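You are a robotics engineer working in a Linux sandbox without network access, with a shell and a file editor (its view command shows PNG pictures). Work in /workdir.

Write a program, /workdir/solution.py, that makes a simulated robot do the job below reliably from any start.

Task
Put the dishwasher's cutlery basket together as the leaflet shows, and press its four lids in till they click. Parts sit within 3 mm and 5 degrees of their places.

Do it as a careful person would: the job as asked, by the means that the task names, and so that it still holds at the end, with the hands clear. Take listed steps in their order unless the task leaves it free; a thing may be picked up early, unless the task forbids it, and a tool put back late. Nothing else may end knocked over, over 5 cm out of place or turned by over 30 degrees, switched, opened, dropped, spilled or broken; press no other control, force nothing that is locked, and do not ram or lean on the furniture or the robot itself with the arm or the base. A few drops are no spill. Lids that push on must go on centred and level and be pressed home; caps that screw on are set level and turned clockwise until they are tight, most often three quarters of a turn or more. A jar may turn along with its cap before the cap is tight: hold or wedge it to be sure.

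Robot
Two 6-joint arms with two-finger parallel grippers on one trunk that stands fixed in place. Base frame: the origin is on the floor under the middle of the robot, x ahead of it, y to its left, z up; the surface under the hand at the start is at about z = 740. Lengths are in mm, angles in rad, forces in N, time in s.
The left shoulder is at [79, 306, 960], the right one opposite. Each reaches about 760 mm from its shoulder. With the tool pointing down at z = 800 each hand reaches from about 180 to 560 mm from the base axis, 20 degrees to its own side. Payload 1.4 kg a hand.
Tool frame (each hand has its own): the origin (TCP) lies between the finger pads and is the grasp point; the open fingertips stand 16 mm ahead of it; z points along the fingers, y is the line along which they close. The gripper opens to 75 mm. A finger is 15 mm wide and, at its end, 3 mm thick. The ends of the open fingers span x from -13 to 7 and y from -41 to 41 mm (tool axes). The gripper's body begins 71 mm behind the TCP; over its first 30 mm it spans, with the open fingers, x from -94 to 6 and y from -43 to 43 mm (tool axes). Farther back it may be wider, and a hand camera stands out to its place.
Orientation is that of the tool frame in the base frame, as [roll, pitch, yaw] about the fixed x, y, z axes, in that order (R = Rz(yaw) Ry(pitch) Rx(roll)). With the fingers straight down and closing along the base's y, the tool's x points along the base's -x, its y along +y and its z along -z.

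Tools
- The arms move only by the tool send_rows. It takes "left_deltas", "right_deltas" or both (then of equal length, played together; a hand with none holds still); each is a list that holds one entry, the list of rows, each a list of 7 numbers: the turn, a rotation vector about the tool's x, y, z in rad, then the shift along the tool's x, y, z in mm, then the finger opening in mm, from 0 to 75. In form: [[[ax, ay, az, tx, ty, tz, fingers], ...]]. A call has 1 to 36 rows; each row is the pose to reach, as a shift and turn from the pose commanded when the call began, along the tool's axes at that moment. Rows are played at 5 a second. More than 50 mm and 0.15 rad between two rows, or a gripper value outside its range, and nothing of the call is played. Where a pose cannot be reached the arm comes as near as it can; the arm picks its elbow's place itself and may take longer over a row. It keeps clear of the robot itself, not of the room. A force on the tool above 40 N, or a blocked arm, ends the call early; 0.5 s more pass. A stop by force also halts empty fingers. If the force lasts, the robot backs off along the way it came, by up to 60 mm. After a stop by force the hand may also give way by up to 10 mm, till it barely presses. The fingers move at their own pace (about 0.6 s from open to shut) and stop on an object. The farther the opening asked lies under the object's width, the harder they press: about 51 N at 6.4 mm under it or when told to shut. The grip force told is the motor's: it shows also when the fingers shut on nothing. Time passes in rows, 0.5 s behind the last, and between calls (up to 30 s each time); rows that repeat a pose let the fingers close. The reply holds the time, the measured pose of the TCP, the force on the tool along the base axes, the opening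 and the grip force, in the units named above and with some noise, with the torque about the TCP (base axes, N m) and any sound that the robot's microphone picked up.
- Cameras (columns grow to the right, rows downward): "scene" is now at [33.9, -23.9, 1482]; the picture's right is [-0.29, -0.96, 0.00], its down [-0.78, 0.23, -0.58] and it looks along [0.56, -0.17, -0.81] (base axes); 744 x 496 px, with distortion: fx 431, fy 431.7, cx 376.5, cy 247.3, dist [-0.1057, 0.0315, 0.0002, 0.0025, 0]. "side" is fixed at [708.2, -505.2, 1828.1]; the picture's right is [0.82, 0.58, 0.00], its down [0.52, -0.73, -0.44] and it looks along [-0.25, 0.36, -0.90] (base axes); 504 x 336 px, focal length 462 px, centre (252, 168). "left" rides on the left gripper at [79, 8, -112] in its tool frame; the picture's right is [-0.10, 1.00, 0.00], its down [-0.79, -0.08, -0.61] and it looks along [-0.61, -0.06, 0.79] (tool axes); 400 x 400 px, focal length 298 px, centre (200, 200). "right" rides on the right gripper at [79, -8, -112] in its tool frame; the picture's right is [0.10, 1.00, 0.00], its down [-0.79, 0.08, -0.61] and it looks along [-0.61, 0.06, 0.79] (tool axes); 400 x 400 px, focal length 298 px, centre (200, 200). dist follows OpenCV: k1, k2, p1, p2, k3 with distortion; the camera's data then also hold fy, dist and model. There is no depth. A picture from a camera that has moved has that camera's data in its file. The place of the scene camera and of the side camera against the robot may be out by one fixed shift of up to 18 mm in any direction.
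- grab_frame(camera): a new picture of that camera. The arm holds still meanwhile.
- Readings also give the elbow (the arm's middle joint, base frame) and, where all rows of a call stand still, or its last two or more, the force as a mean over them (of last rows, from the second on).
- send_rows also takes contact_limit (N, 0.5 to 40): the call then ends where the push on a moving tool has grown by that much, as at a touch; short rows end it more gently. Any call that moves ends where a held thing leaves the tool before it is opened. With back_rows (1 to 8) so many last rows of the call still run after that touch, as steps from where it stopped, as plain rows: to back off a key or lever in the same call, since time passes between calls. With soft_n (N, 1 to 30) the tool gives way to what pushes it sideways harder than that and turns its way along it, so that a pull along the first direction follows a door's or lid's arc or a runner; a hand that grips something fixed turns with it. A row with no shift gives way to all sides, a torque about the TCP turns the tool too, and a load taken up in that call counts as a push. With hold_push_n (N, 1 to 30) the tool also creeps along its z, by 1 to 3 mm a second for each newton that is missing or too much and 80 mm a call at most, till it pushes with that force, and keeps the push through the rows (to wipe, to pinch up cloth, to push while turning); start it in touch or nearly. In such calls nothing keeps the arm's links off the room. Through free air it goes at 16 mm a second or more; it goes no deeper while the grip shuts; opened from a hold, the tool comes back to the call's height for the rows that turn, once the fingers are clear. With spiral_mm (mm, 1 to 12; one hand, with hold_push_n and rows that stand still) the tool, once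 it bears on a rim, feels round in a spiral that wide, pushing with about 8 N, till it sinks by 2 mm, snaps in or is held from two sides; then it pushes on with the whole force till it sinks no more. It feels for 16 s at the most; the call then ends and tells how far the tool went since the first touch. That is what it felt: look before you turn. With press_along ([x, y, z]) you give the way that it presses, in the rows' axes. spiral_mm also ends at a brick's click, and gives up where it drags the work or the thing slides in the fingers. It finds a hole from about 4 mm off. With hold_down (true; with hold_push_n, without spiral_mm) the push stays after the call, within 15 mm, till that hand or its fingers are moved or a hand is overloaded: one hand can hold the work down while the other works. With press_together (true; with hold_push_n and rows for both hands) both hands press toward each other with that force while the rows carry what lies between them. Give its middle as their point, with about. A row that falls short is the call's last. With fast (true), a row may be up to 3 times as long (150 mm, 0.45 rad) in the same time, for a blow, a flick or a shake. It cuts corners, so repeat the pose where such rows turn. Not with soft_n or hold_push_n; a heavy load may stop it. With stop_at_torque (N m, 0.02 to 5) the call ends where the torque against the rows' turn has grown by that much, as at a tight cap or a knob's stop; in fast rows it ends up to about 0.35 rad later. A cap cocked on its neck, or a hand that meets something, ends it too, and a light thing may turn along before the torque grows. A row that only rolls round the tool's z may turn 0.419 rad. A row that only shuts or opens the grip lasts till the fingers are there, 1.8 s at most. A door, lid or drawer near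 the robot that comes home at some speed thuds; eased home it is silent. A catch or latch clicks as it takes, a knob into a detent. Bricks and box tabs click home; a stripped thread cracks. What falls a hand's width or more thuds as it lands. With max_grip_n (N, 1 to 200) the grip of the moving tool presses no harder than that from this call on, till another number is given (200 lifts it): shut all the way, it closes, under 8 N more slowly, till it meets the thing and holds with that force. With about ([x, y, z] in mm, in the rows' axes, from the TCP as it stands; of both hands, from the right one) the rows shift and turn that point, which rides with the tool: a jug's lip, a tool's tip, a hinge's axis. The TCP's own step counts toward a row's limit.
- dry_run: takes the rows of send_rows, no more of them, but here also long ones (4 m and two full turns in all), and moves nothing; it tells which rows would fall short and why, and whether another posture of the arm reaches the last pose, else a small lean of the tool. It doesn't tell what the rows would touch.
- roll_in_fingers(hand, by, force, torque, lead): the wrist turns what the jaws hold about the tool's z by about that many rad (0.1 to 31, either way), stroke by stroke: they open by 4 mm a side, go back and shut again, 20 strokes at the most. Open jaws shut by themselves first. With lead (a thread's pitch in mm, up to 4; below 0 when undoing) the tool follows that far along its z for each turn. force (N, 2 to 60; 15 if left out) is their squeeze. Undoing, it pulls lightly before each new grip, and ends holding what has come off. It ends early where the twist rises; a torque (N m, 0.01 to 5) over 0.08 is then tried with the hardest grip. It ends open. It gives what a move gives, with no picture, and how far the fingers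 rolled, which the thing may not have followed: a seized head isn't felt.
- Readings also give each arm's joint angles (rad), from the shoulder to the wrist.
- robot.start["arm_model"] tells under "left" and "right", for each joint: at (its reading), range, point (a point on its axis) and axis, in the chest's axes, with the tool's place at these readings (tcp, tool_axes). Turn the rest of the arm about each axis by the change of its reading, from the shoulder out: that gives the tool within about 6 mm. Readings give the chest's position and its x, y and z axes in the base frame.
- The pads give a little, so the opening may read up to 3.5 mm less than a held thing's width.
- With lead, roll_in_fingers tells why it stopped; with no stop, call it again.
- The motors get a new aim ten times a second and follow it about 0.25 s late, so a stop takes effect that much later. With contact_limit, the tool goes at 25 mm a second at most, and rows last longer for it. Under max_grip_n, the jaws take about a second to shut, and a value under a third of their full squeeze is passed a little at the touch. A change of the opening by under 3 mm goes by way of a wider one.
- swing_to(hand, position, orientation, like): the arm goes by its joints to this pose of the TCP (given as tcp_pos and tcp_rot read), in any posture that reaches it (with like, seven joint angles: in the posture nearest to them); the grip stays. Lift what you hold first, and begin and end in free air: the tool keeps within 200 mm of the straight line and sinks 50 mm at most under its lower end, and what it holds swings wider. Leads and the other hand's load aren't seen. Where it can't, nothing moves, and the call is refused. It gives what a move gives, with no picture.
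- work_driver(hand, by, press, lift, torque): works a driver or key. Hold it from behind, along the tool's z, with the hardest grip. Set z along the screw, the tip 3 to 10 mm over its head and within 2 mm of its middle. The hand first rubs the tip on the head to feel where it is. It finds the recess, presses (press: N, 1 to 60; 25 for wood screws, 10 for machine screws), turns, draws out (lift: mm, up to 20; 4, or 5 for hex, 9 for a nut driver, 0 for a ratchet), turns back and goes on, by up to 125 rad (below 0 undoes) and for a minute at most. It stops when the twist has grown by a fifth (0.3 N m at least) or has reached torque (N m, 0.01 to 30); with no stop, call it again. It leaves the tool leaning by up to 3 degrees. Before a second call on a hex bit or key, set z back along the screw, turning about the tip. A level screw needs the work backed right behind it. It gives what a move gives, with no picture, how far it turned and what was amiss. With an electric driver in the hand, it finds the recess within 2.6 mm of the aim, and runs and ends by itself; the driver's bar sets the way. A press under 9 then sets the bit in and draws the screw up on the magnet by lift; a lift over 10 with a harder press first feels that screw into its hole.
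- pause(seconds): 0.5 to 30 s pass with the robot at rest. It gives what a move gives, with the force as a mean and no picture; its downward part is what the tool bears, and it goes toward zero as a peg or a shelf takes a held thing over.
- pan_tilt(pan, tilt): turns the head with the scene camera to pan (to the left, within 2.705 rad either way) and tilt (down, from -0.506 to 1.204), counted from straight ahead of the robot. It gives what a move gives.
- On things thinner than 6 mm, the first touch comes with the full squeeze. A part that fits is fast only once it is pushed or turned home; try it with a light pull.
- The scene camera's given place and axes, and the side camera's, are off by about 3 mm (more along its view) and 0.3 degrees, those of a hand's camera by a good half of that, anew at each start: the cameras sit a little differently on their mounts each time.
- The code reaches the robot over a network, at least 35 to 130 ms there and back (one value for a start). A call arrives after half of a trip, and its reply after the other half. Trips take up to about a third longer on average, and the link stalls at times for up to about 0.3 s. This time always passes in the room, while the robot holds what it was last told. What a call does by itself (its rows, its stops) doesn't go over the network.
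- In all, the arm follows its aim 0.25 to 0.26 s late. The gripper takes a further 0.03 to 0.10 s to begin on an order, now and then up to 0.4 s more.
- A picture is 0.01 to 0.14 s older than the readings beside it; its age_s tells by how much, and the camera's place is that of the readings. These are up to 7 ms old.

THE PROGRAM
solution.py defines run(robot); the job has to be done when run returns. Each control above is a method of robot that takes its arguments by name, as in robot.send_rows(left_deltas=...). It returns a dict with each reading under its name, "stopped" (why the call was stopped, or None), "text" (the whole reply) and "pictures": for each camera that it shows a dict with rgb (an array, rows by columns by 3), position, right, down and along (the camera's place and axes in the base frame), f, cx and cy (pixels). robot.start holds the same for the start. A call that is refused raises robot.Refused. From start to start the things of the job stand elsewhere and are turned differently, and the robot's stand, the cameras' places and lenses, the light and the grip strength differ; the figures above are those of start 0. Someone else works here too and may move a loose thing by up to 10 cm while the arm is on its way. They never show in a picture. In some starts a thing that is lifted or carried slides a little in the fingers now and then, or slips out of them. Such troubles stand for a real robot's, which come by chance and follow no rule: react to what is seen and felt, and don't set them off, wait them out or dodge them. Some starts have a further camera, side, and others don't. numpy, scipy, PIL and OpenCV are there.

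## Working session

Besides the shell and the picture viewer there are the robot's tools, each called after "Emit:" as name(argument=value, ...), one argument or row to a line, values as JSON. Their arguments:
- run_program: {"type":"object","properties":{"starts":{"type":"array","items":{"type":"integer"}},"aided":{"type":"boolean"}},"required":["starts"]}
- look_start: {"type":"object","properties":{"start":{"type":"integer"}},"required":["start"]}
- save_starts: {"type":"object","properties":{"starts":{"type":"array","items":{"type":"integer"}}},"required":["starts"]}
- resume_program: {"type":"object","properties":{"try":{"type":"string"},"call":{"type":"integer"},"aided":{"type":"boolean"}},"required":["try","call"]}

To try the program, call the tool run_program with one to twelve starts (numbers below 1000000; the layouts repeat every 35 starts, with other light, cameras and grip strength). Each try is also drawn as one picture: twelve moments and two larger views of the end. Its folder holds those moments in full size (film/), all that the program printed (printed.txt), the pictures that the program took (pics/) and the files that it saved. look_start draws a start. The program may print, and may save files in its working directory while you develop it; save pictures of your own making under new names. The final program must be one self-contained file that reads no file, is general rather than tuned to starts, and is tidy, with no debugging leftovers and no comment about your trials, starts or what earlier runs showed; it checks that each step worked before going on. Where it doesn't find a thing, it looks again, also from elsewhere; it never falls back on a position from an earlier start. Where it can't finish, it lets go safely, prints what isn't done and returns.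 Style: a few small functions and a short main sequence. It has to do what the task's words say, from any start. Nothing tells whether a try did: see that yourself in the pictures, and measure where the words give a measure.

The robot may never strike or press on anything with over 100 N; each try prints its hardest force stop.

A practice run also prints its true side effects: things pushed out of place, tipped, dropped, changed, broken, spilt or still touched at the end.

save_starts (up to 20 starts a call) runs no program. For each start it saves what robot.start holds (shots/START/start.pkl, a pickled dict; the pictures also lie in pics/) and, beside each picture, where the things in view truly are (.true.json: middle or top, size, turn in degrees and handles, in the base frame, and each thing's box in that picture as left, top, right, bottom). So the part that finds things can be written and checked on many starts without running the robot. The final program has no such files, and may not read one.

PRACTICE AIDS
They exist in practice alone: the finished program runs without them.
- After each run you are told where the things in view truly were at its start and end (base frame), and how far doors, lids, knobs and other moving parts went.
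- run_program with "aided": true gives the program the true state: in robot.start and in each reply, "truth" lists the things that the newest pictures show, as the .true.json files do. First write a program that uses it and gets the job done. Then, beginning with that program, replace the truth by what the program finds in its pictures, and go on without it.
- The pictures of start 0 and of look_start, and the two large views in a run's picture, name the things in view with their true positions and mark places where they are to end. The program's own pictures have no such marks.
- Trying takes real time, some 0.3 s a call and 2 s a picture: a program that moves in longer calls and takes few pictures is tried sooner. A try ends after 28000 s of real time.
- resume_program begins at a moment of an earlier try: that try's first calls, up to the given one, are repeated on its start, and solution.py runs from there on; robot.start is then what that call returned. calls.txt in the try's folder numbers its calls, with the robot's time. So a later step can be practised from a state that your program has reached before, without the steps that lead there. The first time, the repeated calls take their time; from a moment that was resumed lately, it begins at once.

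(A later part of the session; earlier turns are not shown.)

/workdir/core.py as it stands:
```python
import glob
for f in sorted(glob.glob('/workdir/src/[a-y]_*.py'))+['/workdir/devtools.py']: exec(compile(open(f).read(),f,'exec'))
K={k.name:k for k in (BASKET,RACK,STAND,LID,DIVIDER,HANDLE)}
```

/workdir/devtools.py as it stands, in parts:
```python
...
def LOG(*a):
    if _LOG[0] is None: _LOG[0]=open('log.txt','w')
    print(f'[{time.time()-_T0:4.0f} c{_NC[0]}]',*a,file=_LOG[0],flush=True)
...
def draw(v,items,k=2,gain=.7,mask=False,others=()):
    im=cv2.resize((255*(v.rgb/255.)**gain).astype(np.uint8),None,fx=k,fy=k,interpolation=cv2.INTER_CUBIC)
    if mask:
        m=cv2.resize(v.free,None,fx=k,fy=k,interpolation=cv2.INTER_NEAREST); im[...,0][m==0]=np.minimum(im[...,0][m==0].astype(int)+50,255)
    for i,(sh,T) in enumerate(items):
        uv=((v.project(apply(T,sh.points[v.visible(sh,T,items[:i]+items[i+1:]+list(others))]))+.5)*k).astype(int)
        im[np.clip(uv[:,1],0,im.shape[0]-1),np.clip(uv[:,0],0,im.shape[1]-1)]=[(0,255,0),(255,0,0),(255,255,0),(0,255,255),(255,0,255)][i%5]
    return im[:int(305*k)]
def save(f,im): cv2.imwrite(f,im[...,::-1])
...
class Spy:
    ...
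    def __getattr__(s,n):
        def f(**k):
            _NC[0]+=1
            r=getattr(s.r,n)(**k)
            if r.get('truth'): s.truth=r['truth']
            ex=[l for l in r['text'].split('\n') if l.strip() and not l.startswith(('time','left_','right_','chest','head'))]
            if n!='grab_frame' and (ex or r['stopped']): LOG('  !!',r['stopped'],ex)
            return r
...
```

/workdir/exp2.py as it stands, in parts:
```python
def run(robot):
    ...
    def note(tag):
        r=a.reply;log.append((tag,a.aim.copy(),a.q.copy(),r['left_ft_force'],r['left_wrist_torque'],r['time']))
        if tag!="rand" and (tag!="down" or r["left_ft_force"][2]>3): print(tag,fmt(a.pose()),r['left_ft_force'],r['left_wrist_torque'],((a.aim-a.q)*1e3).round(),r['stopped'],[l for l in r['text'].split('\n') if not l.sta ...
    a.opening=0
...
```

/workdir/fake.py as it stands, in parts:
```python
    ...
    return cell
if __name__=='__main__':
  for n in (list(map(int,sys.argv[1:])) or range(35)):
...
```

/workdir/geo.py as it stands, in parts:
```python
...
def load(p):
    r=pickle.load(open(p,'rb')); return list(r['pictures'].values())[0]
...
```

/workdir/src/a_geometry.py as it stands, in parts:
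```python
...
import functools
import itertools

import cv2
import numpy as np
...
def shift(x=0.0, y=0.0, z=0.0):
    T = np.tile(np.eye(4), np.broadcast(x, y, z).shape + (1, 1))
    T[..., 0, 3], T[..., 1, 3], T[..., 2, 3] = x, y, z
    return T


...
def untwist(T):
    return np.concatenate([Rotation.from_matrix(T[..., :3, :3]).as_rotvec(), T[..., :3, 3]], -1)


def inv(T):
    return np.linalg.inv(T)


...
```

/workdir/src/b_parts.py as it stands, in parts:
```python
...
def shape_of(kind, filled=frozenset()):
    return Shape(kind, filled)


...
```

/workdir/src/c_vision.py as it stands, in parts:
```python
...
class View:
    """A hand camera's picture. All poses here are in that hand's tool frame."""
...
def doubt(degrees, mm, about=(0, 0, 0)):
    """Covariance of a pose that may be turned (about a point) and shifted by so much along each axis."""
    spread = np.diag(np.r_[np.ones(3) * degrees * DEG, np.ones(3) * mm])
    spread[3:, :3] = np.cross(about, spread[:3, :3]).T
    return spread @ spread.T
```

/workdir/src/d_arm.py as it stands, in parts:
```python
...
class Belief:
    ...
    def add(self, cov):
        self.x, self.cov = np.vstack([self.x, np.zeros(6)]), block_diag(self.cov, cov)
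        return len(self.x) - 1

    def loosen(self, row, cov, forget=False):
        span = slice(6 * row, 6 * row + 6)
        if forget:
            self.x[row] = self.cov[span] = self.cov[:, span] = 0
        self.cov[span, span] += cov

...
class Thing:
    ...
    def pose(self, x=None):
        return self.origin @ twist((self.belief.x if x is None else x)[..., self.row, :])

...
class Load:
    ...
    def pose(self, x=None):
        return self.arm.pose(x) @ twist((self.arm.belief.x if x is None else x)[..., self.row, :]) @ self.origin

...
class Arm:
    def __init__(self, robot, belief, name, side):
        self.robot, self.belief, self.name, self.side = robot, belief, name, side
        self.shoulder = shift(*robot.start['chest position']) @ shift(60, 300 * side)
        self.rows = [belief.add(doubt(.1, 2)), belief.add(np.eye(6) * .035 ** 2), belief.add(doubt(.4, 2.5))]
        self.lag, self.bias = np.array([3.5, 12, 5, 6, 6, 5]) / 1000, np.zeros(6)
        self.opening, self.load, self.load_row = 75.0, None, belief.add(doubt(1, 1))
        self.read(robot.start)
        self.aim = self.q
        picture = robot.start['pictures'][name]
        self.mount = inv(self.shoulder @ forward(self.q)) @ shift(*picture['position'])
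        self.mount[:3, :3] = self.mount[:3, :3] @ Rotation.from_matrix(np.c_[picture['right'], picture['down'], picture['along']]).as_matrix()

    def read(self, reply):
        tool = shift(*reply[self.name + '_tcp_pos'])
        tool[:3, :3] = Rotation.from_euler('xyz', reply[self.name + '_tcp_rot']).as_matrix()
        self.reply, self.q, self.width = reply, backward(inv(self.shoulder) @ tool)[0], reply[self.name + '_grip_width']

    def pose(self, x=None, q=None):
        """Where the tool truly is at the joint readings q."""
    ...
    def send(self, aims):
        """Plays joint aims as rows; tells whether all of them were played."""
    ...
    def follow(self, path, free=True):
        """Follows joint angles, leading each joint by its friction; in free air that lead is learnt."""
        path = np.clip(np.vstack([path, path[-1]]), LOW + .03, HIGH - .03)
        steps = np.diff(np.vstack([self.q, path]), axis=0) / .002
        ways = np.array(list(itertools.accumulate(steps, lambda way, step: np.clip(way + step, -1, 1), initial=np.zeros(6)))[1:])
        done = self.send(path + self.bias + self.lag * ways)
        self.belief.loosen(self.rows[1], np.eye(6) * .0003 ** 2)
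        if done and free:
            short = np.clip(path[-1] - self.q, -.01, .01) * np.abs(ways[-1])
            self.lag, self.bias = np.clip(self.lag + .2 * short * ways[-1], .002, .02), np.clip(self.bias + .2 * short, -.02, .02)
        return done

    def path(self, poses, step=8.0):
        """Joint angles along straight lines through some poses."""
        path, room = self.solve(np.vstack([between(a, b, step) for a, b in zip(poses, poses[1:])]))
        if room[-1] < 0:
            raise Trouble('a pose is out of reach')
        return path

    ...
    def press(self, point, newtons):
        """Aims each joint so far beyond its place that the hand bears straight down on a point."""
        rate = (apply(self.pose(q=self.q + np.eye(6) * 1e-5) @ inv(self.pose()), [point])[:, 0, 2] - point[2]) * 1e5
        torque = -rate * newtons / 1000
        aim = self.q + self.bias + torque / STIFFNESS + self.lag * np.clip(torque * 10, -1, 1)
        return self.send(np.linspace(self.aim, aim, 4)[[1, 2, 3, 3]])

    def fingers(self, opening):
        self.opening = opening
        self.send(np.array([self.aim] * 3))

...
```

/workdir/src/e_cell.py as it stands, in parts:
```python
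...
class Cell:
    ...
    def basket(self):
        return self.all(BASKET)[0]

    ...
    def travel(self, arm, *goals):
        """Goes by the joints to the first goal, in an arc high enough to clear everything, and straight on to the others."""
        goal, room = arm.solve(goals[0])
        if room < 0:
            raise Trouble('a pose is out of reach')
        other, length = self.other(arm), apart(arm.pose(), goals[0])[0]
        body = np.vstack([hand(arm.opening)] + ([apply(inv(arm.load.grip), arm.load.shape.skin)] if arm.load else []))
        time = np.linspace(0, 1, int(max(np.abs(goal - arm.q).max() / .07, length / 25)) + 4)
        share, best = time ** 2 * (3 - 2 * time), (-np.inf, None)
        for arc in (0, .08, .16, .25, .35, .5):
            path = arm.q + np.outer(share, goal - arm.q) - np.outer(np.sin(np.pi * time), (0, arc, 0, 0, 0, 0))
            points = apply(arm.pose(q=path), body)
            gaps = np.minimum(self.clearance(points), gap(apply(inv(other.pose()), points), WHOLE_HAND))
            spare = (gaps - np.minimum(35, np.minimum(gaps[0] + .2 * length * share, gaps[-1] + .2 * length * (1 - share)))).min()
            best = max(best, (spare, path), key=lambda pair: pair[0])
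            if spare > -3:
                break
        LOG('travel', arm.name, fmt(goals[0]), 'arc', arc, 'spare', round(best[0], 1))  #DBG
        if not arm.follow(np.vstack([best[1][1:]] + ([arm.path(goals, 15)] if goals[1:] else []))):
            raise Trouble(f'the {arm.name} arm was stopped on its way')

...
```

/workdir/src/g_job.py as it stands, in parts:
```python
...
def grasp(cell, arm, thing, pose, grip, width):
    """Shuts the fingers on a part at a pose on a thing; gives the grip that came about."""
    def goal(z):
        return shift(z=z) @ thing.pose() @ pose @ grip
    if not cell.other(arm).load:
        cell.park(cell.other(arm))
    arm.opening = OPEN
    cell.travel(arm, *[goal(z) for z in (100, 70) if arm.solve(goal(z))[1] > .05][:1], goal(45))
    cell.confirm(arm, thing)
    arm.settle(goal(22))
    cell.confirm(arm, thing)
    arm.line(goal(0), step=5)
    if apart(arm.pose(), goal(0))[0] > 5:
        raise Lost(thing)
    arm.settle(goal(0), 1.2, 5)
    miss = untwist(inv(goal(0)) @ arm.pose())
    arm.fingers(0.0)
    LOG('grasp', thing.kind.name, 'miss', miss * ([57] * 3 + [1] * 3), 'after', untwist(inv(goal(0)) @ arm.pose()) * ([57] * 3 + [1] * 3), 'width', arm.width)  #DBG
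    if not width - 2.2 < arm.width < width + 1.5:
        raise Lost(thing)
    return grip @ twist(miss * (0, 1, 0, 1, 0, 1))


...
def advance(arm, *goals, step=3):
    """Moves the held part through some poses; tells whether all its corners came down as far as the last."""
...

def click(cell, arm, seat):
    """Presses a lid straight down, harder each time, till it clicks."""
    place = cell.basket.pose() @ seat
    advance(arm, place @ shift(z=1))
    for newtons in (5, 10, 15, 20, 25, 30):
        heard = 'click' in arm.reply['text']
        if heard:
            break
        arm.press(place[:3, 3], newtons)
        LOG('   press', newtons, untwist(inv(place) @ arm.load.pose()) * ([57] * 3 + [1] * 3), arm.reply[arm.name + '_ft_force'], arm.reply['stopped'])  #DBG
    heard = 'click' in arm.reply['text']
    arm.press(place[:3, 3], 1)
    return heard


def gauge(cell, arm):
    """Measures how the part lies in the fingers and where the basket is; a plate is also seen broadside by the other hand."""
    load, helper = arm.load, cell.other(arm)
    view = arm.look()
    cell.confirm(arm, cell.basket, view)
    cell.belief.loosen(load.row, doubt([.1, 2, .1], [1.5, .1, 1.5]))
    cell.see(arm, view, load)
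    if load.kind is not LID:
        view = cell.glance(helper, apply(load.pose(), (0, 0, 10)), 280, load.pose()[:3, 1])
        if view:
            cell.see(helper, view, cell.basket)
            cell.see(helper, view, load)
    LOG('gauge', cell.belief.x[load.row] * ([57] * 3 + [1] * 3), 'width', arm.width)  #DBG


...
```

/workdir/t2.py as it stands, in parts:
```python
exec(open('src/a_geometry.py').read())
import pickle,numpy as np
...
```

```bash
cd /workdir; tr -s ' ' < runs/016_start26/log.txt | sed 's/\[ /[/g' | cut -c1-150 | awk '/===== handle/{f=1} f' ; echo; tr -s ' ' < runs/016_start0/log.txt | sed 's/\[ /[/g' | cut -c1-150 | awk '/=====/{f=1} f' | grep -v "^ " | tail -32
```

```text
[228 c123] ===== handle
[228 c123] ease [0.44]
[228 c123] plan right stand 0 grip 0 room 0.31
[228 c123] travel left [260. 400. 1000.] [180. 0. 180.] arc 0 spare 0.0
[232 c124] !! None ["left joints allow a turn about the tool's z of: [1.745, -2.618]"]
[232 c124] travel right [380.3 -184.9 937. ] [-180. 20. -177.9] arc 0 spare 13.2
[239 c125] !! None ["right joints allow a turn about the tool's z of: [1.745, -2.443]"]
[240 c126] see#45 right Thing stand s 34.9 q 1.06 innov [-0.03 0.03 0.05 -2. -0.46 0.33]
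[241 c127] !! None ["right joints allow a turn about the tool's z of: [1.745, -2.443]"]
[242 c128] !! None ["right joints allow a turn about the tool's z of: [1.745, -2.443]"]
[243 c129] !! None ["right joints allow a turn about the tool's z of: [1.745, -2.443]"]
[244 c130] see#46 right Thing stand s 34.3 q 1.03 innov [0.08 -0.01 -0. 0.09 -0.28 0.25]
[246 c131] !! None ["right joints allow a turn about the tool's z of: [1.745, -2.443]"]
[247 c132] !! None ["right joints allow a turn about the tool's z of: [1.745, -2.443]"]
[248 c133] !! None ["right joints allow a turn about the tool's z of: [1.745, -2.443]"]
[248 c134] !! None ["right joints allow a turn about the tool's z of: [1.745, -2.443]"]
[250 c135] !! None ["right joints allow a turn about the tool's z of: [1.745, -2.443]"]
[250 c135] grasp stand miss [0.14 -0.06 -0.01 -0.84 -0.26 -0.15] after [0.04 -0.28 0.05 -1.54 -0.08 0.01] width 1.8
[253 c136] !! None ["right joints allow a turn about the tool's z of: [1.745, -2.443]"]
[253 c136] travel right [480. -97.8 941.4] [-180. 23.4 -90.5] arc 0.08 spare 0.0
[259 c137] !! None ["right joints allow a turn about the tool's z of: [3.316, -0.873]"]
[261 c138] see#47 right Thing basket s 40.5 q 0.28 innov [-0.17 0.6 0.37 1.47 -0.83 1.72]
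[261 c138] see#48 right Load handle s 0.8 q 0.09 innov [-0.06 -0.08 -0.02 0.28 -0.64 0.14]
[261 c138] travel left [353.8 -6.4 942.6] [180. 45. 173.4] arc 0 spare 10.1
[267 c139] !! None ["left joints allow a turn about the tool's z of: [2.793, -1.396]"]
[268 c140] see#49 left Thing basket s 60.7 q 0.4 innov [-0.01 0.09 -0.17 2.14 -1.3 1.14]
[268 c140] see#50 left Load handle s 80.4 q 0.71 innov [-0.85 0.33 -0.69 -1.25 -1.85 -0.96]
[268 c140] gauge [0.29 0.3 0.22 0.73 -0.28 0.13] width 1.8
[270 c141] !! None ["right joints allow a turn about the tool's z of: [3.316, -0.873]"]
[271 c142] !! None ["right joints allow a turn about the tool's z of: [3.316, -0.873]"]
[273 c143] !! None ["right joints allow a turn about the tool's z of: [3.316, -0.873]"]
[274 c144] see#51 right Thing basket s 44.2 q 0.29 innov [-0.21 0.18 0.02 0.52 0.5 1.16]
[275 c145] !! None ["right joints allow a turn about the tool's z of: [3.316, -0.873]"]
[276 c146] !! None ["right joints allow a turn about the tool's z of: [3.316, -0.873]"]
[278 c147] !! None ["right joints allow a turn about the tool's z of: [3.316, -0.873]"]
[280 c148] !! None ["right joints allow a turn about the tool's z of: [3.316, -0.873]"]
[280 c148] advance short 0.5 err [0.14 0.07 -0.32 -0.72 0.02 0.4 ] z 97.0
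[282 c149] !! None ["right joints allow a turn about the tool's z of: [3.316, -0.873]"]
[282 c149] advance short -0.1 err [0.08 -0.23 -0.23 0.45 0.35 -0.48] z 90.6
[284 c150] !! None ["right joints allow a turn about the tool's z of: [3.316, -0.873]"]
[284 c150] advance short -1.1 err [0.33 -0.05 -0.12 -0.73 0.47 -1.21] z 81.9
[285 c151] !! None ["right joints allow a turn about the tool's z of: [3.316, -0.873]"]
[285 c151] advance short -0.4 err [0.11 0.05 -0.09 -1.07 -0.18 -0.46] z 74.6
[287 c152] !! None ["right joints allow a turn about the tool's z of: [3.316, -0.873]"]
[287 c152] advance short -3.4 err [0.11 0.05 -0.21 -1.38 0.24 -3.45] z 63.6
[288 c153] !! None ["right joints allow a turn about the tool's z of: [3.316, -0.873]"]
[288 c153] advance short -3.2 err [0.22 0.17 0.07 -1.57 1.57 -3.49] z 55.6
[290 c154] !! None ["right joints allow a turn about the tool's z of: [3.316, -0.873]"]
[290 c154] advance short 1.3 err [0.21 0.17 -0.05 -1.28 0.32 1.01] z 52.1
[291 c155] !! None ["right joints allow a turn about the tool's z of: [3.316, -0.873]"]
[291 c155] advance short -2.1 err [0.11 0.17 0.02 -1.3 1.24 -2.38] z 40.7
[293 c156] !! None ["right joints allow a turn about the tool's z of: [3.316, -0.873]"]
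[293 c156] advance short 0.6 err [0.12 0.05 0.02 -1.05 0.69 0.47] z 35.6
[296 c157] !! None ["right joints allow a turn about the tool's z of: [3.316, -0.873]"]
[296 c157] advance short -0.6 err [0.32 0.18 -0.01 -1.14 1.24 -0.96] z 26.1
[297 c158] !! None ["right joints allow a turn about the tool's z of: [3.316, -0.873]"]
[297 c158] advance short -0.5 err [0.32 0.18 -0.01 -1.51 1.31 -0.85] z 18.3
[299 c159] !! None ["right joints allow a turn about the tool's z of: [3.316, -0.873]"]
[299 c159] advance short 0.7 err [0.21 0.17 -0.05 -0.96 1.11 0.36] z 11.5
[301 c160] !! None ["right joints allow a turn about the tool's z of: [3.316, -0.873]"]
[301 c160] advance short 1.5 err [0.11 0.05 -0.1 -0.82 0.43 1.42] z 4.5
[302 c161] !! None ["right joints allow a turn about the tool's z of: [3.316, -0.873]"]
[303 c162] !! None ["right joints allow a turn about the tool's z of: [3.316, -0.873]"]
[305 c163] see#52 right Thing basket s 75.6 q 0.38 innov [-0.46 0.33 -0.04 1.9 -0.18 1.83]
[305 c163] ===== lid
[305 c163] ease [0.49]
[305 c163] plan left lid None grip 4 room 0.62
[305 c163] travel right [260. -400. 1000.] [180. 0. 180.] arc 0 spare 0.0
[308 c164] !! None ["right joints allow a turn about the tool's z of: [2.618, -1.571]"]
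[308 c164] travel left [333.3 107.8 865.3] [-180. 30. 123.6] arc 0 spare 38.0
[313 c165] !! None ["left joints allow a turn about the tool's z of: [1.745, -2.618]"]
[314 c166] see#53 left Thing lid s 29.6 q 0.53 innov [-0.09 0.12 -0.59 0.8 6.02 -0.08]
[315 c167] !! None ["left joints allow a turn about the tool's z of: [1.745, -2.618]"]
[316 c168] !! None ["left joints allow a turn about the tool's z of: [1.745, -2.618]"]
[317 c169] !! None ["left joints allow a turn about the tool's z of: [1.745, -2.618]"]
[318 c170] see#54 left Thing lid s 32.1 q 0.6 innov [-0.5 0.09 -0.31 1.45 1.18 -0.24]
[319 c171] !! None ["left joints allow a turn about the tool's z of: [1.745, -2.618]"]
[320 c172] !! None ["left joints allow a turn about the tool's z of: [1.745, -2.618]"]
[321 c173] !! None ["left joints allow a turn about the tool's z of: [1.745, -2.618]"]
[322 c174] !! None ["left joints allow a turn about the tool's z of: [1.745, -2.618]"]
[324 c175] !! None ["left joints allow a turn about the tool's z of: [1.745, -2.618]"]
[324 c175] grasp lid miss [0.06 -0.23 0.05 -0.93 -0.51 -0.06] after [0.06 -0.34 0.05 -1.14 -0.4 -0.04] width 6.1
[328 c176] !! None ["left joints allow a turn about the tool's z of: [1.745, -2.618]"]
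[328 c176] travel left [426.3 39.5 909.5] [-176.4 38.4 -178.2] arc 0.08 spare 0.0
[333 c177] !! None ["left joints allow a turn about the tool's z of: [2.793, -1.396]"]
[334 c178] see#55 left Thing basket s 62.4 q 0.33 innov [-0.07 0.13 0.15 -2.71 -1.51 -1. ]
[334 c178] see#56 left Load lid s 23.4 q 0.55 innov [-1.49 0.14 0.05 -0.14 0.01 0.12]
[334 c178] gauge [-0.08 1.38 0.05 -0.76 0.09 -0.06] width 6.1
[337 c179] !! None ["left joints allow a turn about the tool's z of: [2.793, -1.396]"]
[338 c180] !! None ["left joints allow a turn about the tool's z of: [2.618, -1.396]"]
[339 c181] !! None ["left joints allow a turn about the tool's z of: [2.618, -1.396]"]
[341 c182] !! None ["left joints allow a turn about the tool's z of: [2.618, -1.396]"]
[342 c183] see#57 left Thing basket s 100.3 q 0.48 innov [0.22 0.04 0.18 -2.06 1.01 0.99]
[344 c184] !! None ["left joints allow a turn about the tool's z of: [2.618, -1.396]"]
[345 c185] !! None ["left joints allow a turn about the tool's z of: [2.618, -1.396]"]
[347 c186] !! None ["left joints allow a turn about the tool's z of: [2.618, -1.396]"]
[348 c187] !! None ["left joints allow a turn about the tool's z of: [2.618, -1.396]"]
[348 c187] advance short -0.8 err [-0.19 -0.18 -0.15 -0.48 -0.28 -0.93] z 96.2
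[353 c188] !! None ["left joints allow a turn about the tool's z of: [2.793, -1.396]"]
[353 c188] advance short 1.4 err [0.39 -0.56 0.4 0.63 1.13 0.75] z 92.0
[355 c189] !! None ["left joints allow a turn about the tool's z of: [2.618, -1.396]"]
[355 c189] advance short 1.1 err [-0.01 0.15 -0.27 1.02 -1.45 0.98] z 88.7
[357 c190] !! None ["left joints allow a turn about the tool's z of: [2.793, -1.396]"]
[357 c190] press 5 [-0.35 0.04 -0.38 0.81 -3.43 -0.36] [-2.8, 2.3, 5.4] None
[359 c191] !! None ["left joints allow a turn about the tool's z of: [2.793, -1.396]", 'heard: snap']
[359 c191] press 10 [-0.75 -0.06 -0.55 1.19 -4.94 -2.4 ] [0.1, 1.3, 11.2] None
[362 c192] !! None ["left joints allow a turn about the tool's z of: [2.793, -1.396]"]
[362 c192] press 15 [-1.04 0.04 -0.6 0.66 -6.89 -4.12] [0.4, 2.5, 15.8] None
[364 c193] !! None ["left joints allow a turn about the tool's z of: [2.793, -1.396]"]
[364 c193] press 20 [-1.44 0.2 -0.67 -0.77 -9.21 -7.05] [3.2, -2.3, 22.3] None
[366 c194] !! None ["left joints allow a turn about the tool's z of: [2.793, -1.396]"]
[366 c194] press 25 [-1.95 0.39 -0.77 -1.63 -11.11 -12.5 ] [2.7, -1.4, 24.5] None
[368 c195] !! None ["left joints allow a turn about the tool's z of: [2.793, -1.396]"]
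[368 c195] press 30 [-2.12 0.4 -0.88 -1.41 -12.3 -14.12] [1.9, -1.4, 32.0] None
[373 c196] !! None ["left joints allow a turn about the tool's z of: [2.793, -1.396]"]
[373 c196] Traceback (most recent call last):
 File "solution.py", line 1063, in run
 install(cell,kind)
 ~~~~~~~^^^^^^^^^^^
 File "solution.py", line 997, in install
 insert(cell, arm, *seat)
 ~~~~~~^^^^^^^^^^^^^^^^^^
 File "solution.py", line 981, in insert
 raise Trouble(f'the {kind.name} did not go in')
<run_path>.Trouble: the lid did not go in


[72 c38] !! None ["right joints allow a turn about the tool's z of: [0.349, -3.84]"]
[72 c39] see#27 right Thing lid s 47.6 q 0.68 innov [-0.29 0.04 0.19 0.37 2.04 0.49]
[74 c40] !! None ["right joints allow a turn about the tool's z of: [0.349, -3.84]"]
[75 c41] !! None ["right joints allow a turn about the tool's z of: [0.349, -3.84]"]
[77 c42] !! None ["right joints allow a turn about the tool's z of: [0.349, -3.84]"]
[77 c42] grasp lid miss [0.1 0. 0.11 -0.7 -0.03 0.42] after [-0.01 0.01 0.1 -0.63 0.9 0.01] width 5.8
[80 c43] !! None ["right joints allow a turn about the tool's z of: [0.349, -3.84]"]
[80 c43] travel right [315.2 -247.1 817. ] [180. 10. 90.] arc 0 spare 12.8
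[82 c44] !! None ["right joints allow a turn about the tool's z of: [0.349, -4.014]"]
[84 c45] see#28 right Load lid s 32.3 q 0.48 innov [1.27 -0.28 0.1 -2.42 0.37 0.34]
[86 c46] !! None ["right joints allow a turn about the tool's z of: [0.349, -4.014]"]
[88 c47] !! None ["right joints allow a turn about the tool's z of: [0.349, -4.014]"]
[88 c47] aside [315.2 -249.1 740. ] [0. 0. 180.] [315.6 -249. 740.6] [-0. -0.2 -179.7]
[90 c48] !! None ["right joints allow a turn about the tool's z of: [0.349, -4.014]"]
[92 c49] !! None ["right joints allow a turn about the tool's z of: [0.349, -4.014]"]
[93 c50] see#29 right Thing lid s 48.8 q 0.75 innov [0.45 -0.25 0.49 1.35 0.97 0.86]
[93 c50] travel right [528.5 -203.3 940.8] [180. 30. 174.9] arc 0 spare 0.0
[97 c51] !! None ["right joints allow a turn about the tool's z of: [1.745, -2.269]"]
[99 c52] see#30 right Thing basket s 78.4 q 0.46 innov [0.16 -0.21 -0.07 -0.63 -0.51 -1.18]
[100 c53] !! None ["right joints allow a turn about the tool's z of: [1.745, -2.443]"]
[101 c54] !! None ["right joints allow a turn about the tool's z of: [1.745, -2.269]"]
[102 c55] !! None ["right joints allow a turn about the tool's z of: [1.745, -2.443]"]
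[103 c56] see#31 right Thing basket s 99.7 q 0.5 innov [0.24 -0.17 0.1 0.02 0.89 -0.53]
[104 c57] !! None ["right joints allow a turn about the tool's z of: [1.745, -2.269]"]
[105 c58] !! None ["right joints allow a turn about the tool's z of: [1.745, -2.269]"]
[106 c59] !! None ["right joints allow a turn about the tool's z of: [1.745, -2.443]"]
[107 c60] !! None ["right joints allow a turn about the tool's z of: [1.745, -2.269]"]
[108 c61] !! None ["right joints allow a turn about the tool's z of: [1.745, -2.269]"]
[108 c61] grasp basket miss [-0.04 -0.05 -0.06 0.33 0.23 0.29] after [-0.29 -0.02 0.28 -1.24 1.59 -0.9 ] width 5.0
[108 c61] Traceback (most recent call last):
<run_path>.Lost: the basket is not where it was
```

```bash
cd /workdir && python3 - <<'E'
p='src/g_job.py'; s=open(p).read()
a=s.index('def click('); b=s.index('def gauge(')
s=s[:a]+'''def click(cell, arm, seat):
    """Presses a lid straight down, harder each time, till it clicks."""
    place = cell.basket.pose() @ seat
    advance(arm, place @ shift(z=1))
    for newtons in (7, 11, 15, 20, 26):
        if not arm.clicked:
            arm.press(place[:3, 3], newtons)
            LOG('   press', newtons, untwist(inv(place) @ arm.load.pose()) * ([57] * 3 + [1] * 3), arm.reply[arm.name + '_ft_force'], arm.reply['stopped'])  #DBG
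    arm.press(place[:3, 3], 1)
    return arm.clicked


'''+s[b:]
s=s.replace("    arm.fingers(0.0)\n","    arm.fingers(0.0)\n    arm.clicked = False\n")
s=s.replace("if not width - 2.2 < arm.width < width + 1.5:","if not width - 2 < arm.width < width + 4:")
open(p,'w').write(s)
p='src/d_arm.py'; s=open(p).read()
s=s.replace("self.opening, self.load, self.load_row = 75.0, None, belief.add(doubt(1, 1))","self.opening, self.clicked, self.load, self.load_row = 75.0, False, None, belief.add(doubt(1, 1))")
s=s.replace('''reply[self.name + '_grip_width']
''','''reply[self.name + '_grip_width']
        self.clicked |= bool(re.search('heard:.*(snap|click)', reply['text']))
''')
s=s.replace('''        done = self.send(path + self.bias + self.lag * ways)
        self.belief.loosen(self.rows[1], np.eye(6) * .0003 ** 2)
''','''        self.belief.loosen(self.rows[1], np.eye(6) * (.0005 ** 2 + .004 ** 2 * np.abs(path[-1] - self.q).max()))
        done = self.send(path + self.bias + self.lag * ways)
''')
open(p,'w').write(s)
p='src/a_geometry.py'; s=open(p).read()
s=s.replace("import itertools\n","import itertools\nimport re\n")
open(p,'w').write(s)
p='src/e_cell.py'; s=open(p).read()
s=s.replace("/ .07, length / 25)) + 4)","/ .085, length / 30)) + 4)")
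open(p,'w').write(s)
p='devtools.py'; s=open(p).read()
s=s.replace("('time','left_','right_','chest','head')","('time','left','right','chest','head')")
open(p,'w').write(s)
E
./build.sh devtools.py exp4.py; (for i in $(seq 1 60); do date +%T; top -b -n1 | sed -n 8,10p | awk '{print $9,$12}' | tr '\n' ' '; echo; sleep 20; done > /tmp/top.log 2>&1 &)
```

```text
(no output)
```

Emit:
run_program(
  starts=[0],
  aided=true,
)

```text
start 0: the program ran to its end; ended at 165 s after 101 calls; force stops 0; side effects: cb divider2 is still touched; picture: runs/017_start0/film.png
truly, at the start (base frame, mm): dishwasher cutlery basket middle [560.0, -107.0, 787.0], turned -95.0 degrees; basket divider middle [535.0, 136.0, 787.0], turned 9.0 degrees; basket divider middle [542.0, 97.0, 787.0], turned 9.0 degrees; basket divider middle [548.0, 57.0, 787.0], turned 9.0 degrees; basket handle middle [528.0, -315.0, 813.0], turned 27.0 degrees; slotted basket lid middle [314.0, 127.0, 751.0], turned -176.0 degrees; slotted basket lid middle [417.0, -120.0, 751.0], turned -117.0 degrees; slotted basket lid middle [350.0, -226.0, 751.0], turned 9.0 degrees; slotted basket lid middle [372.0, -321.0, 751.0], turned 4.0 degrees; gear cover middle [328.0, 451.0, 752.0], turned -90.0 degrees; toothed window arm middle [324.0, 280.0, 746.0], turned -88.0 degrees; bronze foot bearing middle [425.0, 406.0, 746.0], turned -90.0 degrees; thumb nut middle [425.0, 466.0, 747.0], turned -90.0 degrees; toothed window arm middle [408.0, 280.0, 746.0], turned -93.0 degrees; handle stand middle [528.0, -315.0, 751.0], turned 27.0 degrees; spacer ring middle [500.0, 261.0, 744.0], turned -90.0 degrees
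truly, at the end (base frame, mm): dishwasher cutlery basket middle [437.0, -133.0, 788.0], turned -117.0 degrees; basket divider middle [535.0, 137.0, 787.0], turned 9.0 degrees; basket divider middle [541.0, 98.0, 787.0], turned 9.0 degrees; basket divider middle [458.0, -91.0, 867.0], turned -30.0 degrees; basket handle middle [528.0, -315.0, 813.0], turned 27.0 degrees; slotted basket lid middle [314.0, 127.0, 751.0], turned -176.0 degrees; slotted basket lid middle [314.0, -45.0, 751.0], turned -120.0 degrees; slotted basket lid middle [420.0, 95.0, 751.0], turned -89.0 degrees; slotted basket lid middle [372.0, -321.0, 751.0], turned 4.0 degrees; divider stand middle [541.0, 97.0, 751.0], turned 9.0 degrees; handle stand middle [528.0, -315.0, 751.0], turned 27.0 degrees; leaflet middle [754.0, -120.0, 873.0], turned -90.0 degrees; spacer ring middle [500.0, 203.0, 744.0], turned -90.0 degrees; track shoe middle [560.0, 203.0, 746.0], turned -90.0 degrees; spacer ring middle [500.0, 261.0, 744.0], turned -90.0 degrees; track shoe middle [560.0, 261.0, 746.0], turned -90.0 degrees
FAIL the divider did not go in
204 s
```

Emit:
run_program(
  starts=[21],
  aided=true,
)

```text
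start 21: the program ran to its end; ended at 168 s after 106 calls; force stops 0; side effects: cb divider2 is still touched; picture: runs/018_start21/film.png
truly, at the start (base frame, mm): dishwasher cutlery basket middle [557.0, 46.0, 787.0], turned -10.0 degrees; basket divider middle [507.0, 277.0, 787.0], turned 6.0 degrees; basket divider middle [511.0, 237.0, 787.0], turned 6.0 degrees; basket divider middle [515.0, 197.0, 787.0], turned 6.0 degrees; basket handle middle [564.0, -149.0, 813.0], turned 1.0 degrees; slotted basket lid middle [336.0, 189.0, 751.0], turned -71.0 degrees; slotted basket lid middle [381.0, 72.0, 751.0], turned 4.0 degrees; slotted basket lid middle [337.0, -23.0, 751.0], turned 171.0 degrees; slotted basket lid middle [368.0, -168.0, 751.0], turned 130.0 degrees; toothed window arm middle [323.0, 430.0, 746.0], turned -88.0 degrees; gear cover middle [328.0, 601.0, 752.0], turned -90.0 degrees; toothed window arm middle [407.0, 430.0, 746.0], turned -93.0 degrees; bronze foot bearing middle [425.0, 556.0, 746.0], turned -90.0 degrees; thumb nut middle [425.0, 616.0, 747.0], turned -90.0 degrees; spacer ring middle [500.0, 411.0, 744.0], turned -90.0 degrees; handle stand middle [564.0, -149.0, 751.0], turned 1.0 degrees
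truly, at the end (base frame, mm): dishwasher cutlery basket middle [468.0, 40.0, 789.0], turned 0.0 degrees; basket divider middle [507.0, 278.0, 787.0], turned 6.0 degrees; basket divider middle [511.0, 238.0, 787.0], turned 6.0 degrees; basket divider middle [518.0, 38.0, 828.0], turned -90.0 degrees; basket handle middle [564.0, -149.0, 813.0], turned 1.0 degrees; slotted basket lid middle [336.0, 189.0, 751.0], turned -71.0 degrees; slotted basket lid middle [419.0, 231.0, 751.0], turned 90.0 degrees; slotted basket lid middle [421.0, -81.0, 751.0], turned 180.0 degrees; slotted basket lid middle [368.0, -168.0, 751.0], turned 130.0 degrees; divider stand middle [511.0, 238.0, 751.0], turned 6.0 degrees; handle stand middle [564.0, -149.0, 751.0], turned 1.0 degrees; leaflet middle [785.0, 34.0, 873.0], turned -90.0 degrees; spacer ring middle [500.0, 353.0, 744.0], turned -90.0 degrees; track shoe middle [560.0, 353.0, 746.0], turned -90.0 degrees; spacer ring middle [500.0, 411.0, 744.0], turned -90.0 degrees; track shoe middle [560.0, 411.0, 746.0], turned -90.0 degrees
FAIL the divider did not go in
232 s
```

```bash
paste - - < /tmp/top.log | sed -n '2,14p'
```

```text
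05:00:08	0.0 process_a+ 0.0 kthreadd 0.0 pool_work+ 
05:00:28	0.0 process_a+ 0.0 kthreadd 0.0 pool_work+ 
05:00:48	5.0 process_a+ 0.0 kthreadd 0.0 pool_work+ 
05:01:08	5.0 python3.13 0.0 process_a+ 0.0 kthreadd 
05:01:28	0.0 process_a+ 0.0 kthreadd 0.0 pool_work+ 
05:01:49	0.0 process_a+ 0.0 kthreadd 0.0 pool_work+ 
05:02:09	0.0 process_a+ 0.0 kthreadd 0.0 pool_work+ 
05:02:29	54.6 python3.13 5.0 kworker/0+ 5.0 python3.13 
05:02:49	5.0 python3.13 0.0 process_a+ 0.0 kthreadd 
05:03:10	0.0 process_a+ 0.0 kthreadd 0.0 pool_work+ 
05:03:30	0.0 process_a+ 0.0 kthreadd 0.0 pool_work+ 
05:03:50	0.0 process_a+ 0.0 kthreadd 0.0 pool_work+ 
05:04:10	0.0 process_a+ 0.0 kthreadd 0.0 pool_work+ 
```

```bash
cd /workdir && cat > lg.sh <<'E'
#!/bin/bash
# lg.sh rundir from-pattern [n lines]
tr -s ' ' < runs/$1/log.txt | sed 's/\[ /[/g; s/ \]/]/g' | cut -c1-140 | awk -v p="$2" '$0~p{f=1} f' | grep -v "File \|~~\|\^^" | head -${3:-50}
E
chmod +x lg.sh; ./lg.sh 017_start0 "grasp basket" 32; echo; ./lg.sh 018_start21 "grasp basket" 60
```

```text
[113 c56] grasp basket miss [-0.12 -0.23 0.04 -1. -0.15 0.56] after [-0.09 -0.21 0.48 -1.03 0.06 0.68] width 5.3
[119 c58] dragged [432.1 -126.7 741.7] [-0.2 0.8 -120.3]
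[123 c61] see#32 right Thing basket s 86.8 q 0.5 innov [-0.29 -0.24 0.76 0.78 -1.62 -1.3]
[123 c61] plan left rack 0 grip 4 room 0.46
[123 c61] travel right [260. -400. 1000.] [180. 0. 180.] arc 0 spare 1.0
[126 c62] travel left [517.7 53.3 926.5] [180. 25. -170.8] arc 0 spare 46.4
[132 c64] see#33 left Thing rack s 54.8 q 0.51 innov [0.16 -0.13 0.26 1.56 0.82 1.21]
[136 c68] see#34 left Thing rack s 69.9 q 0.52 innov [0.08 -0.04 0.11 0.54 0.74 0.67]
[140 c71] grasp rack miss [-0.06 0.11 -0.08 0.11 0.57 -0.74] after [-0.13 0.11 0.02 -0.02 0.85 -0.68] width 2.0
[144 c72] travel left [421.6 -63.8 931.8] [-180. 31. 150.5] arc 0.08 spare 0.0
[148 c74] see#35 left Thing basket s 55.4 q 0.29 innov [0.05 -0.21 0.17 4.97 0.97 2.4]
[148 c74] see#36 left Load divider s 4.9 q 0.47 innov [-0.21 0.26 0.35 -0.61 -0.57 -0.12]
[148 c74] travel right [372.4 -205. 954.9] [-180. 45. -120.8] arc 0 spare 46.9
[155 c76] see#37 right Thing basket s 32.8 q 0.35 innov [-0.05 0.03 0.15 -1.51 -1.8 0.39]
[155 c76] see#38 right Load divider s 26.1 q 0.59 innov [0.01 -0.14 0.02 0.09 0.06 -0.94]
[155 c76] gauge [0.05 0.23 -0.26 0.36 -0.53 0.55] width 2.0
[160 c79] see#39 left Thing basket s 63.0 q 0.31 innov [0.14 0.1 0.25 0.18 0.76 0.14]
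[165 c83] advance short -3.2 err [0.11 0.35 0.32 -2.3 0.36 -3.27] z 92.5
[170 c84] advance short -2.2 err [0.09 0.26 -0.07 -0.63 0.41 -2.4] z 88.1
[171 c85] advance short 2.9 err [0.14 0.15 -0.16 -1.67 -0.41 2.75] z 85.2
[173 c86] advance short 2.9 err [-0.13 -0.24 -0. 0.93 -1.04 2.7] z 85.2
[177 c88] advance short 6.6 err [-0.03 -0.53 0.04 2.98 -1.23 6.12] z 85.3
[179 c89] advance short 6.8 err [-0.14 -0.93 -0.01 3.16 -1.39 5.97] z 85.2
[184 c91] advance short 5.9 err [-0.41 -1.66 0.08 9.32 -1.9 4.41] z 83.6
[186 c92] advance short 6.4 err [-0.42 -1.55 -0.15 8.44 -2.77 4.96] z 84.1
[190 c94] advance short 7.8 err [-0.2 -1.16 0.07 5.51 -1.79 6.73] z 84.9
[193 c95] advance short 6.9 err [-0.21 -1.27 0.07 5.99 -0.59 5.78] z 83.9
[196 c97] advance short 7.5 err [-0.31 -1.38 0.13 7.38 -1.77 6.25] z 84.2
[198 c98] advance short 7.3 err [-0.16 -1.33 -0.13 6.34 -1.64 6.13] z 84.0
[202 c100] advance short 8.1 err [-0.15 -1.16 -0.07 5.19 -1.82 7.03] z 85.1
[204 c101] advance short 6.7 err [-0.2 -1.04 0.02 5.02 -0.47 5.78] z 83.8
[204 c101] Traceback (most recent call last):

[126 c57] grasp basket miss [-0.23 -0.07 -0.06 0.39 0.81 0.05] after [-0.05 0.04 -0.06 0.42 0.82 0.27] width 2.7
[134 c59] dragged [462.1 33.9 741.7] [-0.3 -0.4 0.1]
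[138 c62] see#31 left Thing basket s 84.3 q 0.42 innov [-0.45 -0.13 0.38 2.59 1.59 3.45]
[138 c62] plan left rack 0 grip 5 room 0.36
[138 c62] travel left [482.2 194.7 925.8] [180. 30. -173.8] arc 0 spare -0.3
[142 c64] see#32 left Thing rack s 61.4 q 0.59 innov [0.28 0.43 0.02 -3.71 4.31 -3.17]
[146 c67] see#33 left Thing rack s 87.5 q 0.67 innov [0.18 -0.14 0. 0.11 0.22 -0.64]
[151 c70] grasp rack miss [0.27 0.06 0.02 1.08 0.37 0.23] after [0.31 -0.06 -0.06 -0.02 -0.73 0.33] width 1.8
[155 c71] travel left [512.8 76.5 929.7] [-180. 36.1 90.3] arc 0.08 spare 0.0
[163 c73] see#34 left Thing basket s 84.6 q 0.47 innov [-0.52 -0.95 -0.53 2.64 -1.5 -2.07]
[163 c73] see#35 left Load divider s 4.1 q 0.4 innov [-0.02 0.39 0.4 -0.64 1.65 -0.25]
[163 c73] travel right [363.2 29.8 954.8] [-180. 45. -173.2] arc 0 spare 22.5
[171 c75] see#36 right Thing basket s 35.1 q 0.35 innov [0.13 -0.66 -0.15 5.1 2.92 0.32]
[171 c75] see#37 right Load divider s 33.5 q 0.8 innov [-0.05 1.47 -0.04 -2.39 1.03 -2.63]
[171 c75] gauge [-0.2 1.87 -0.07 -0.02 1.22 0.73] width 2.3
[178 c79] see#38 left Thing basket s 88.1 q 0.48 innov [-0.23 -0.33 0.28 0.74 0.88 -0.26]
[184 c83] advance short -2.2 err [-0.29 0.03 -0.02 0.39 -1.32 -2.28] z 93.8
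[189 c84] advance short 0.7 err [-0.18 -0.33 -0.2 1.16 -0.6 0.36] z 90.9
[191 c85] advance short -4.0 err [-0.26 -0.14 -0.16 0.02 -0.81 -4.08] z 78.4
[193 c86] advance short 2.1 err [-0.16 -0.17 0.19 -0.13 -0.01 1.89] z 76.4
[195 c87] advance short 0.9 err [-0.07 -0.18 0.03 0.18 -0.09 0.69] z 75.2
[197 c88] advance short 3.6 err [0.07 -0.47 0.08 1.88 0.96 3.19] z 69.7
[199 c89] advance short 3.7 err [0.07 -0.47 0.08 1.1 1.05 3.31] z 69.8
[203 c91] advance short 6.5 err [-0.08 -0.59 -0.12 2.07 -0.9 6.] z 69.8
[204 c92] advance short 6.1 err [-0.08 -0.6 -0.12 1.88 -0.81 5.6] z 69.4
[208 c94] advance short 2.6 err [0.39 -0.82 -0.08 3.39 2.07 1.85] z 65.3
[210 c95] advance short 2.8 err [0.39 -0.82 0.03 2.99 2.06 2.04] z 65.5
[215 c97] advance short 3.1 err [0.39 -0.88 0.04 4.49 2.79 2.29] z 61.8
[217 c98] advance short 3.5 err [0.38 -0.89 0.1 3.52 3.12 2.71] z 62.2
[221 c100] advance short 2.5 err [-0.02 -0.47 -0.1 1.63 0.38 2.12] z 58.3
[222 c101] advance short 3.0 err [0.3 -0.59 -0.04 1.43 0.92 2.44] z 58.6
[227 c103] advance short 3.4 err [0.02 -0.42 -0.07 1.68 -0.13 3.07] z 55.7
[228 c104] advance short 1.2 err [0.02 -0.42 -0.07 1.3 0.45 0.86] z 53.5
[231 c105] advance short 2.7 err [0.16 -0.6 -0.19 2.92 0.37 2.11] z 46.7
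[232 c106] advance short 2.3 err [-0.07 -0.47 -0.13 2.53 0.06 1.87] z 46.5
[232 c106] Traceback (most recent call last):
 install(cell,kind)
 insert(cell, arm, *seat)
 raise Trouble(f'the {kind.name} did not go in')
<run_path>.Trouble: the divider did not go in
```

```bash
cd /workdir && cat > sv.py <<'E'
# sv.py run n1 n2 ... [k=..] overlay of saved fits
from core import *
import sys
def load(run,n):
    d=pickle.load(open(f'/workdir/runs/{run}/s{int(n):03d}.pkl','rb'))
    v=View(dict(rgb=d['rgb'],f=d['focal'],cx=d['centre'][0]+.5,cy=d['centre'][1]+.5),d['mount'],d['width'])
    return d,v,shape_of(K[d['kind']],d['filled']),[(shape_of(K[n],f),T) for n,f,T in d['others']]
if __name__=='__main__':
    run=sys.argv[1];ims=[]
    for n in sys.argv[2:]:
        raw=n.endswith('r');d,v,sh,oth=load(run,n.rstrip('r'))
        im=draw(v,[] if raw else [(sh,d['pose'])],k=1.6,others=oth);im=np.ascontiguousarray(im);cv2.putText(im,n,(5,15),0,.5,(255,0,0));ims.append(im)
    while len(ims)%2: ims.append(ims[0]*0)
    save('v/sv.png',np.vstack([np.hstack(ims[i:i+2]) for i in range(0,len(ims),2)]))
E
python3 sv.py 018_start21 36 37 38r 35r
```

```text
(no output)
```

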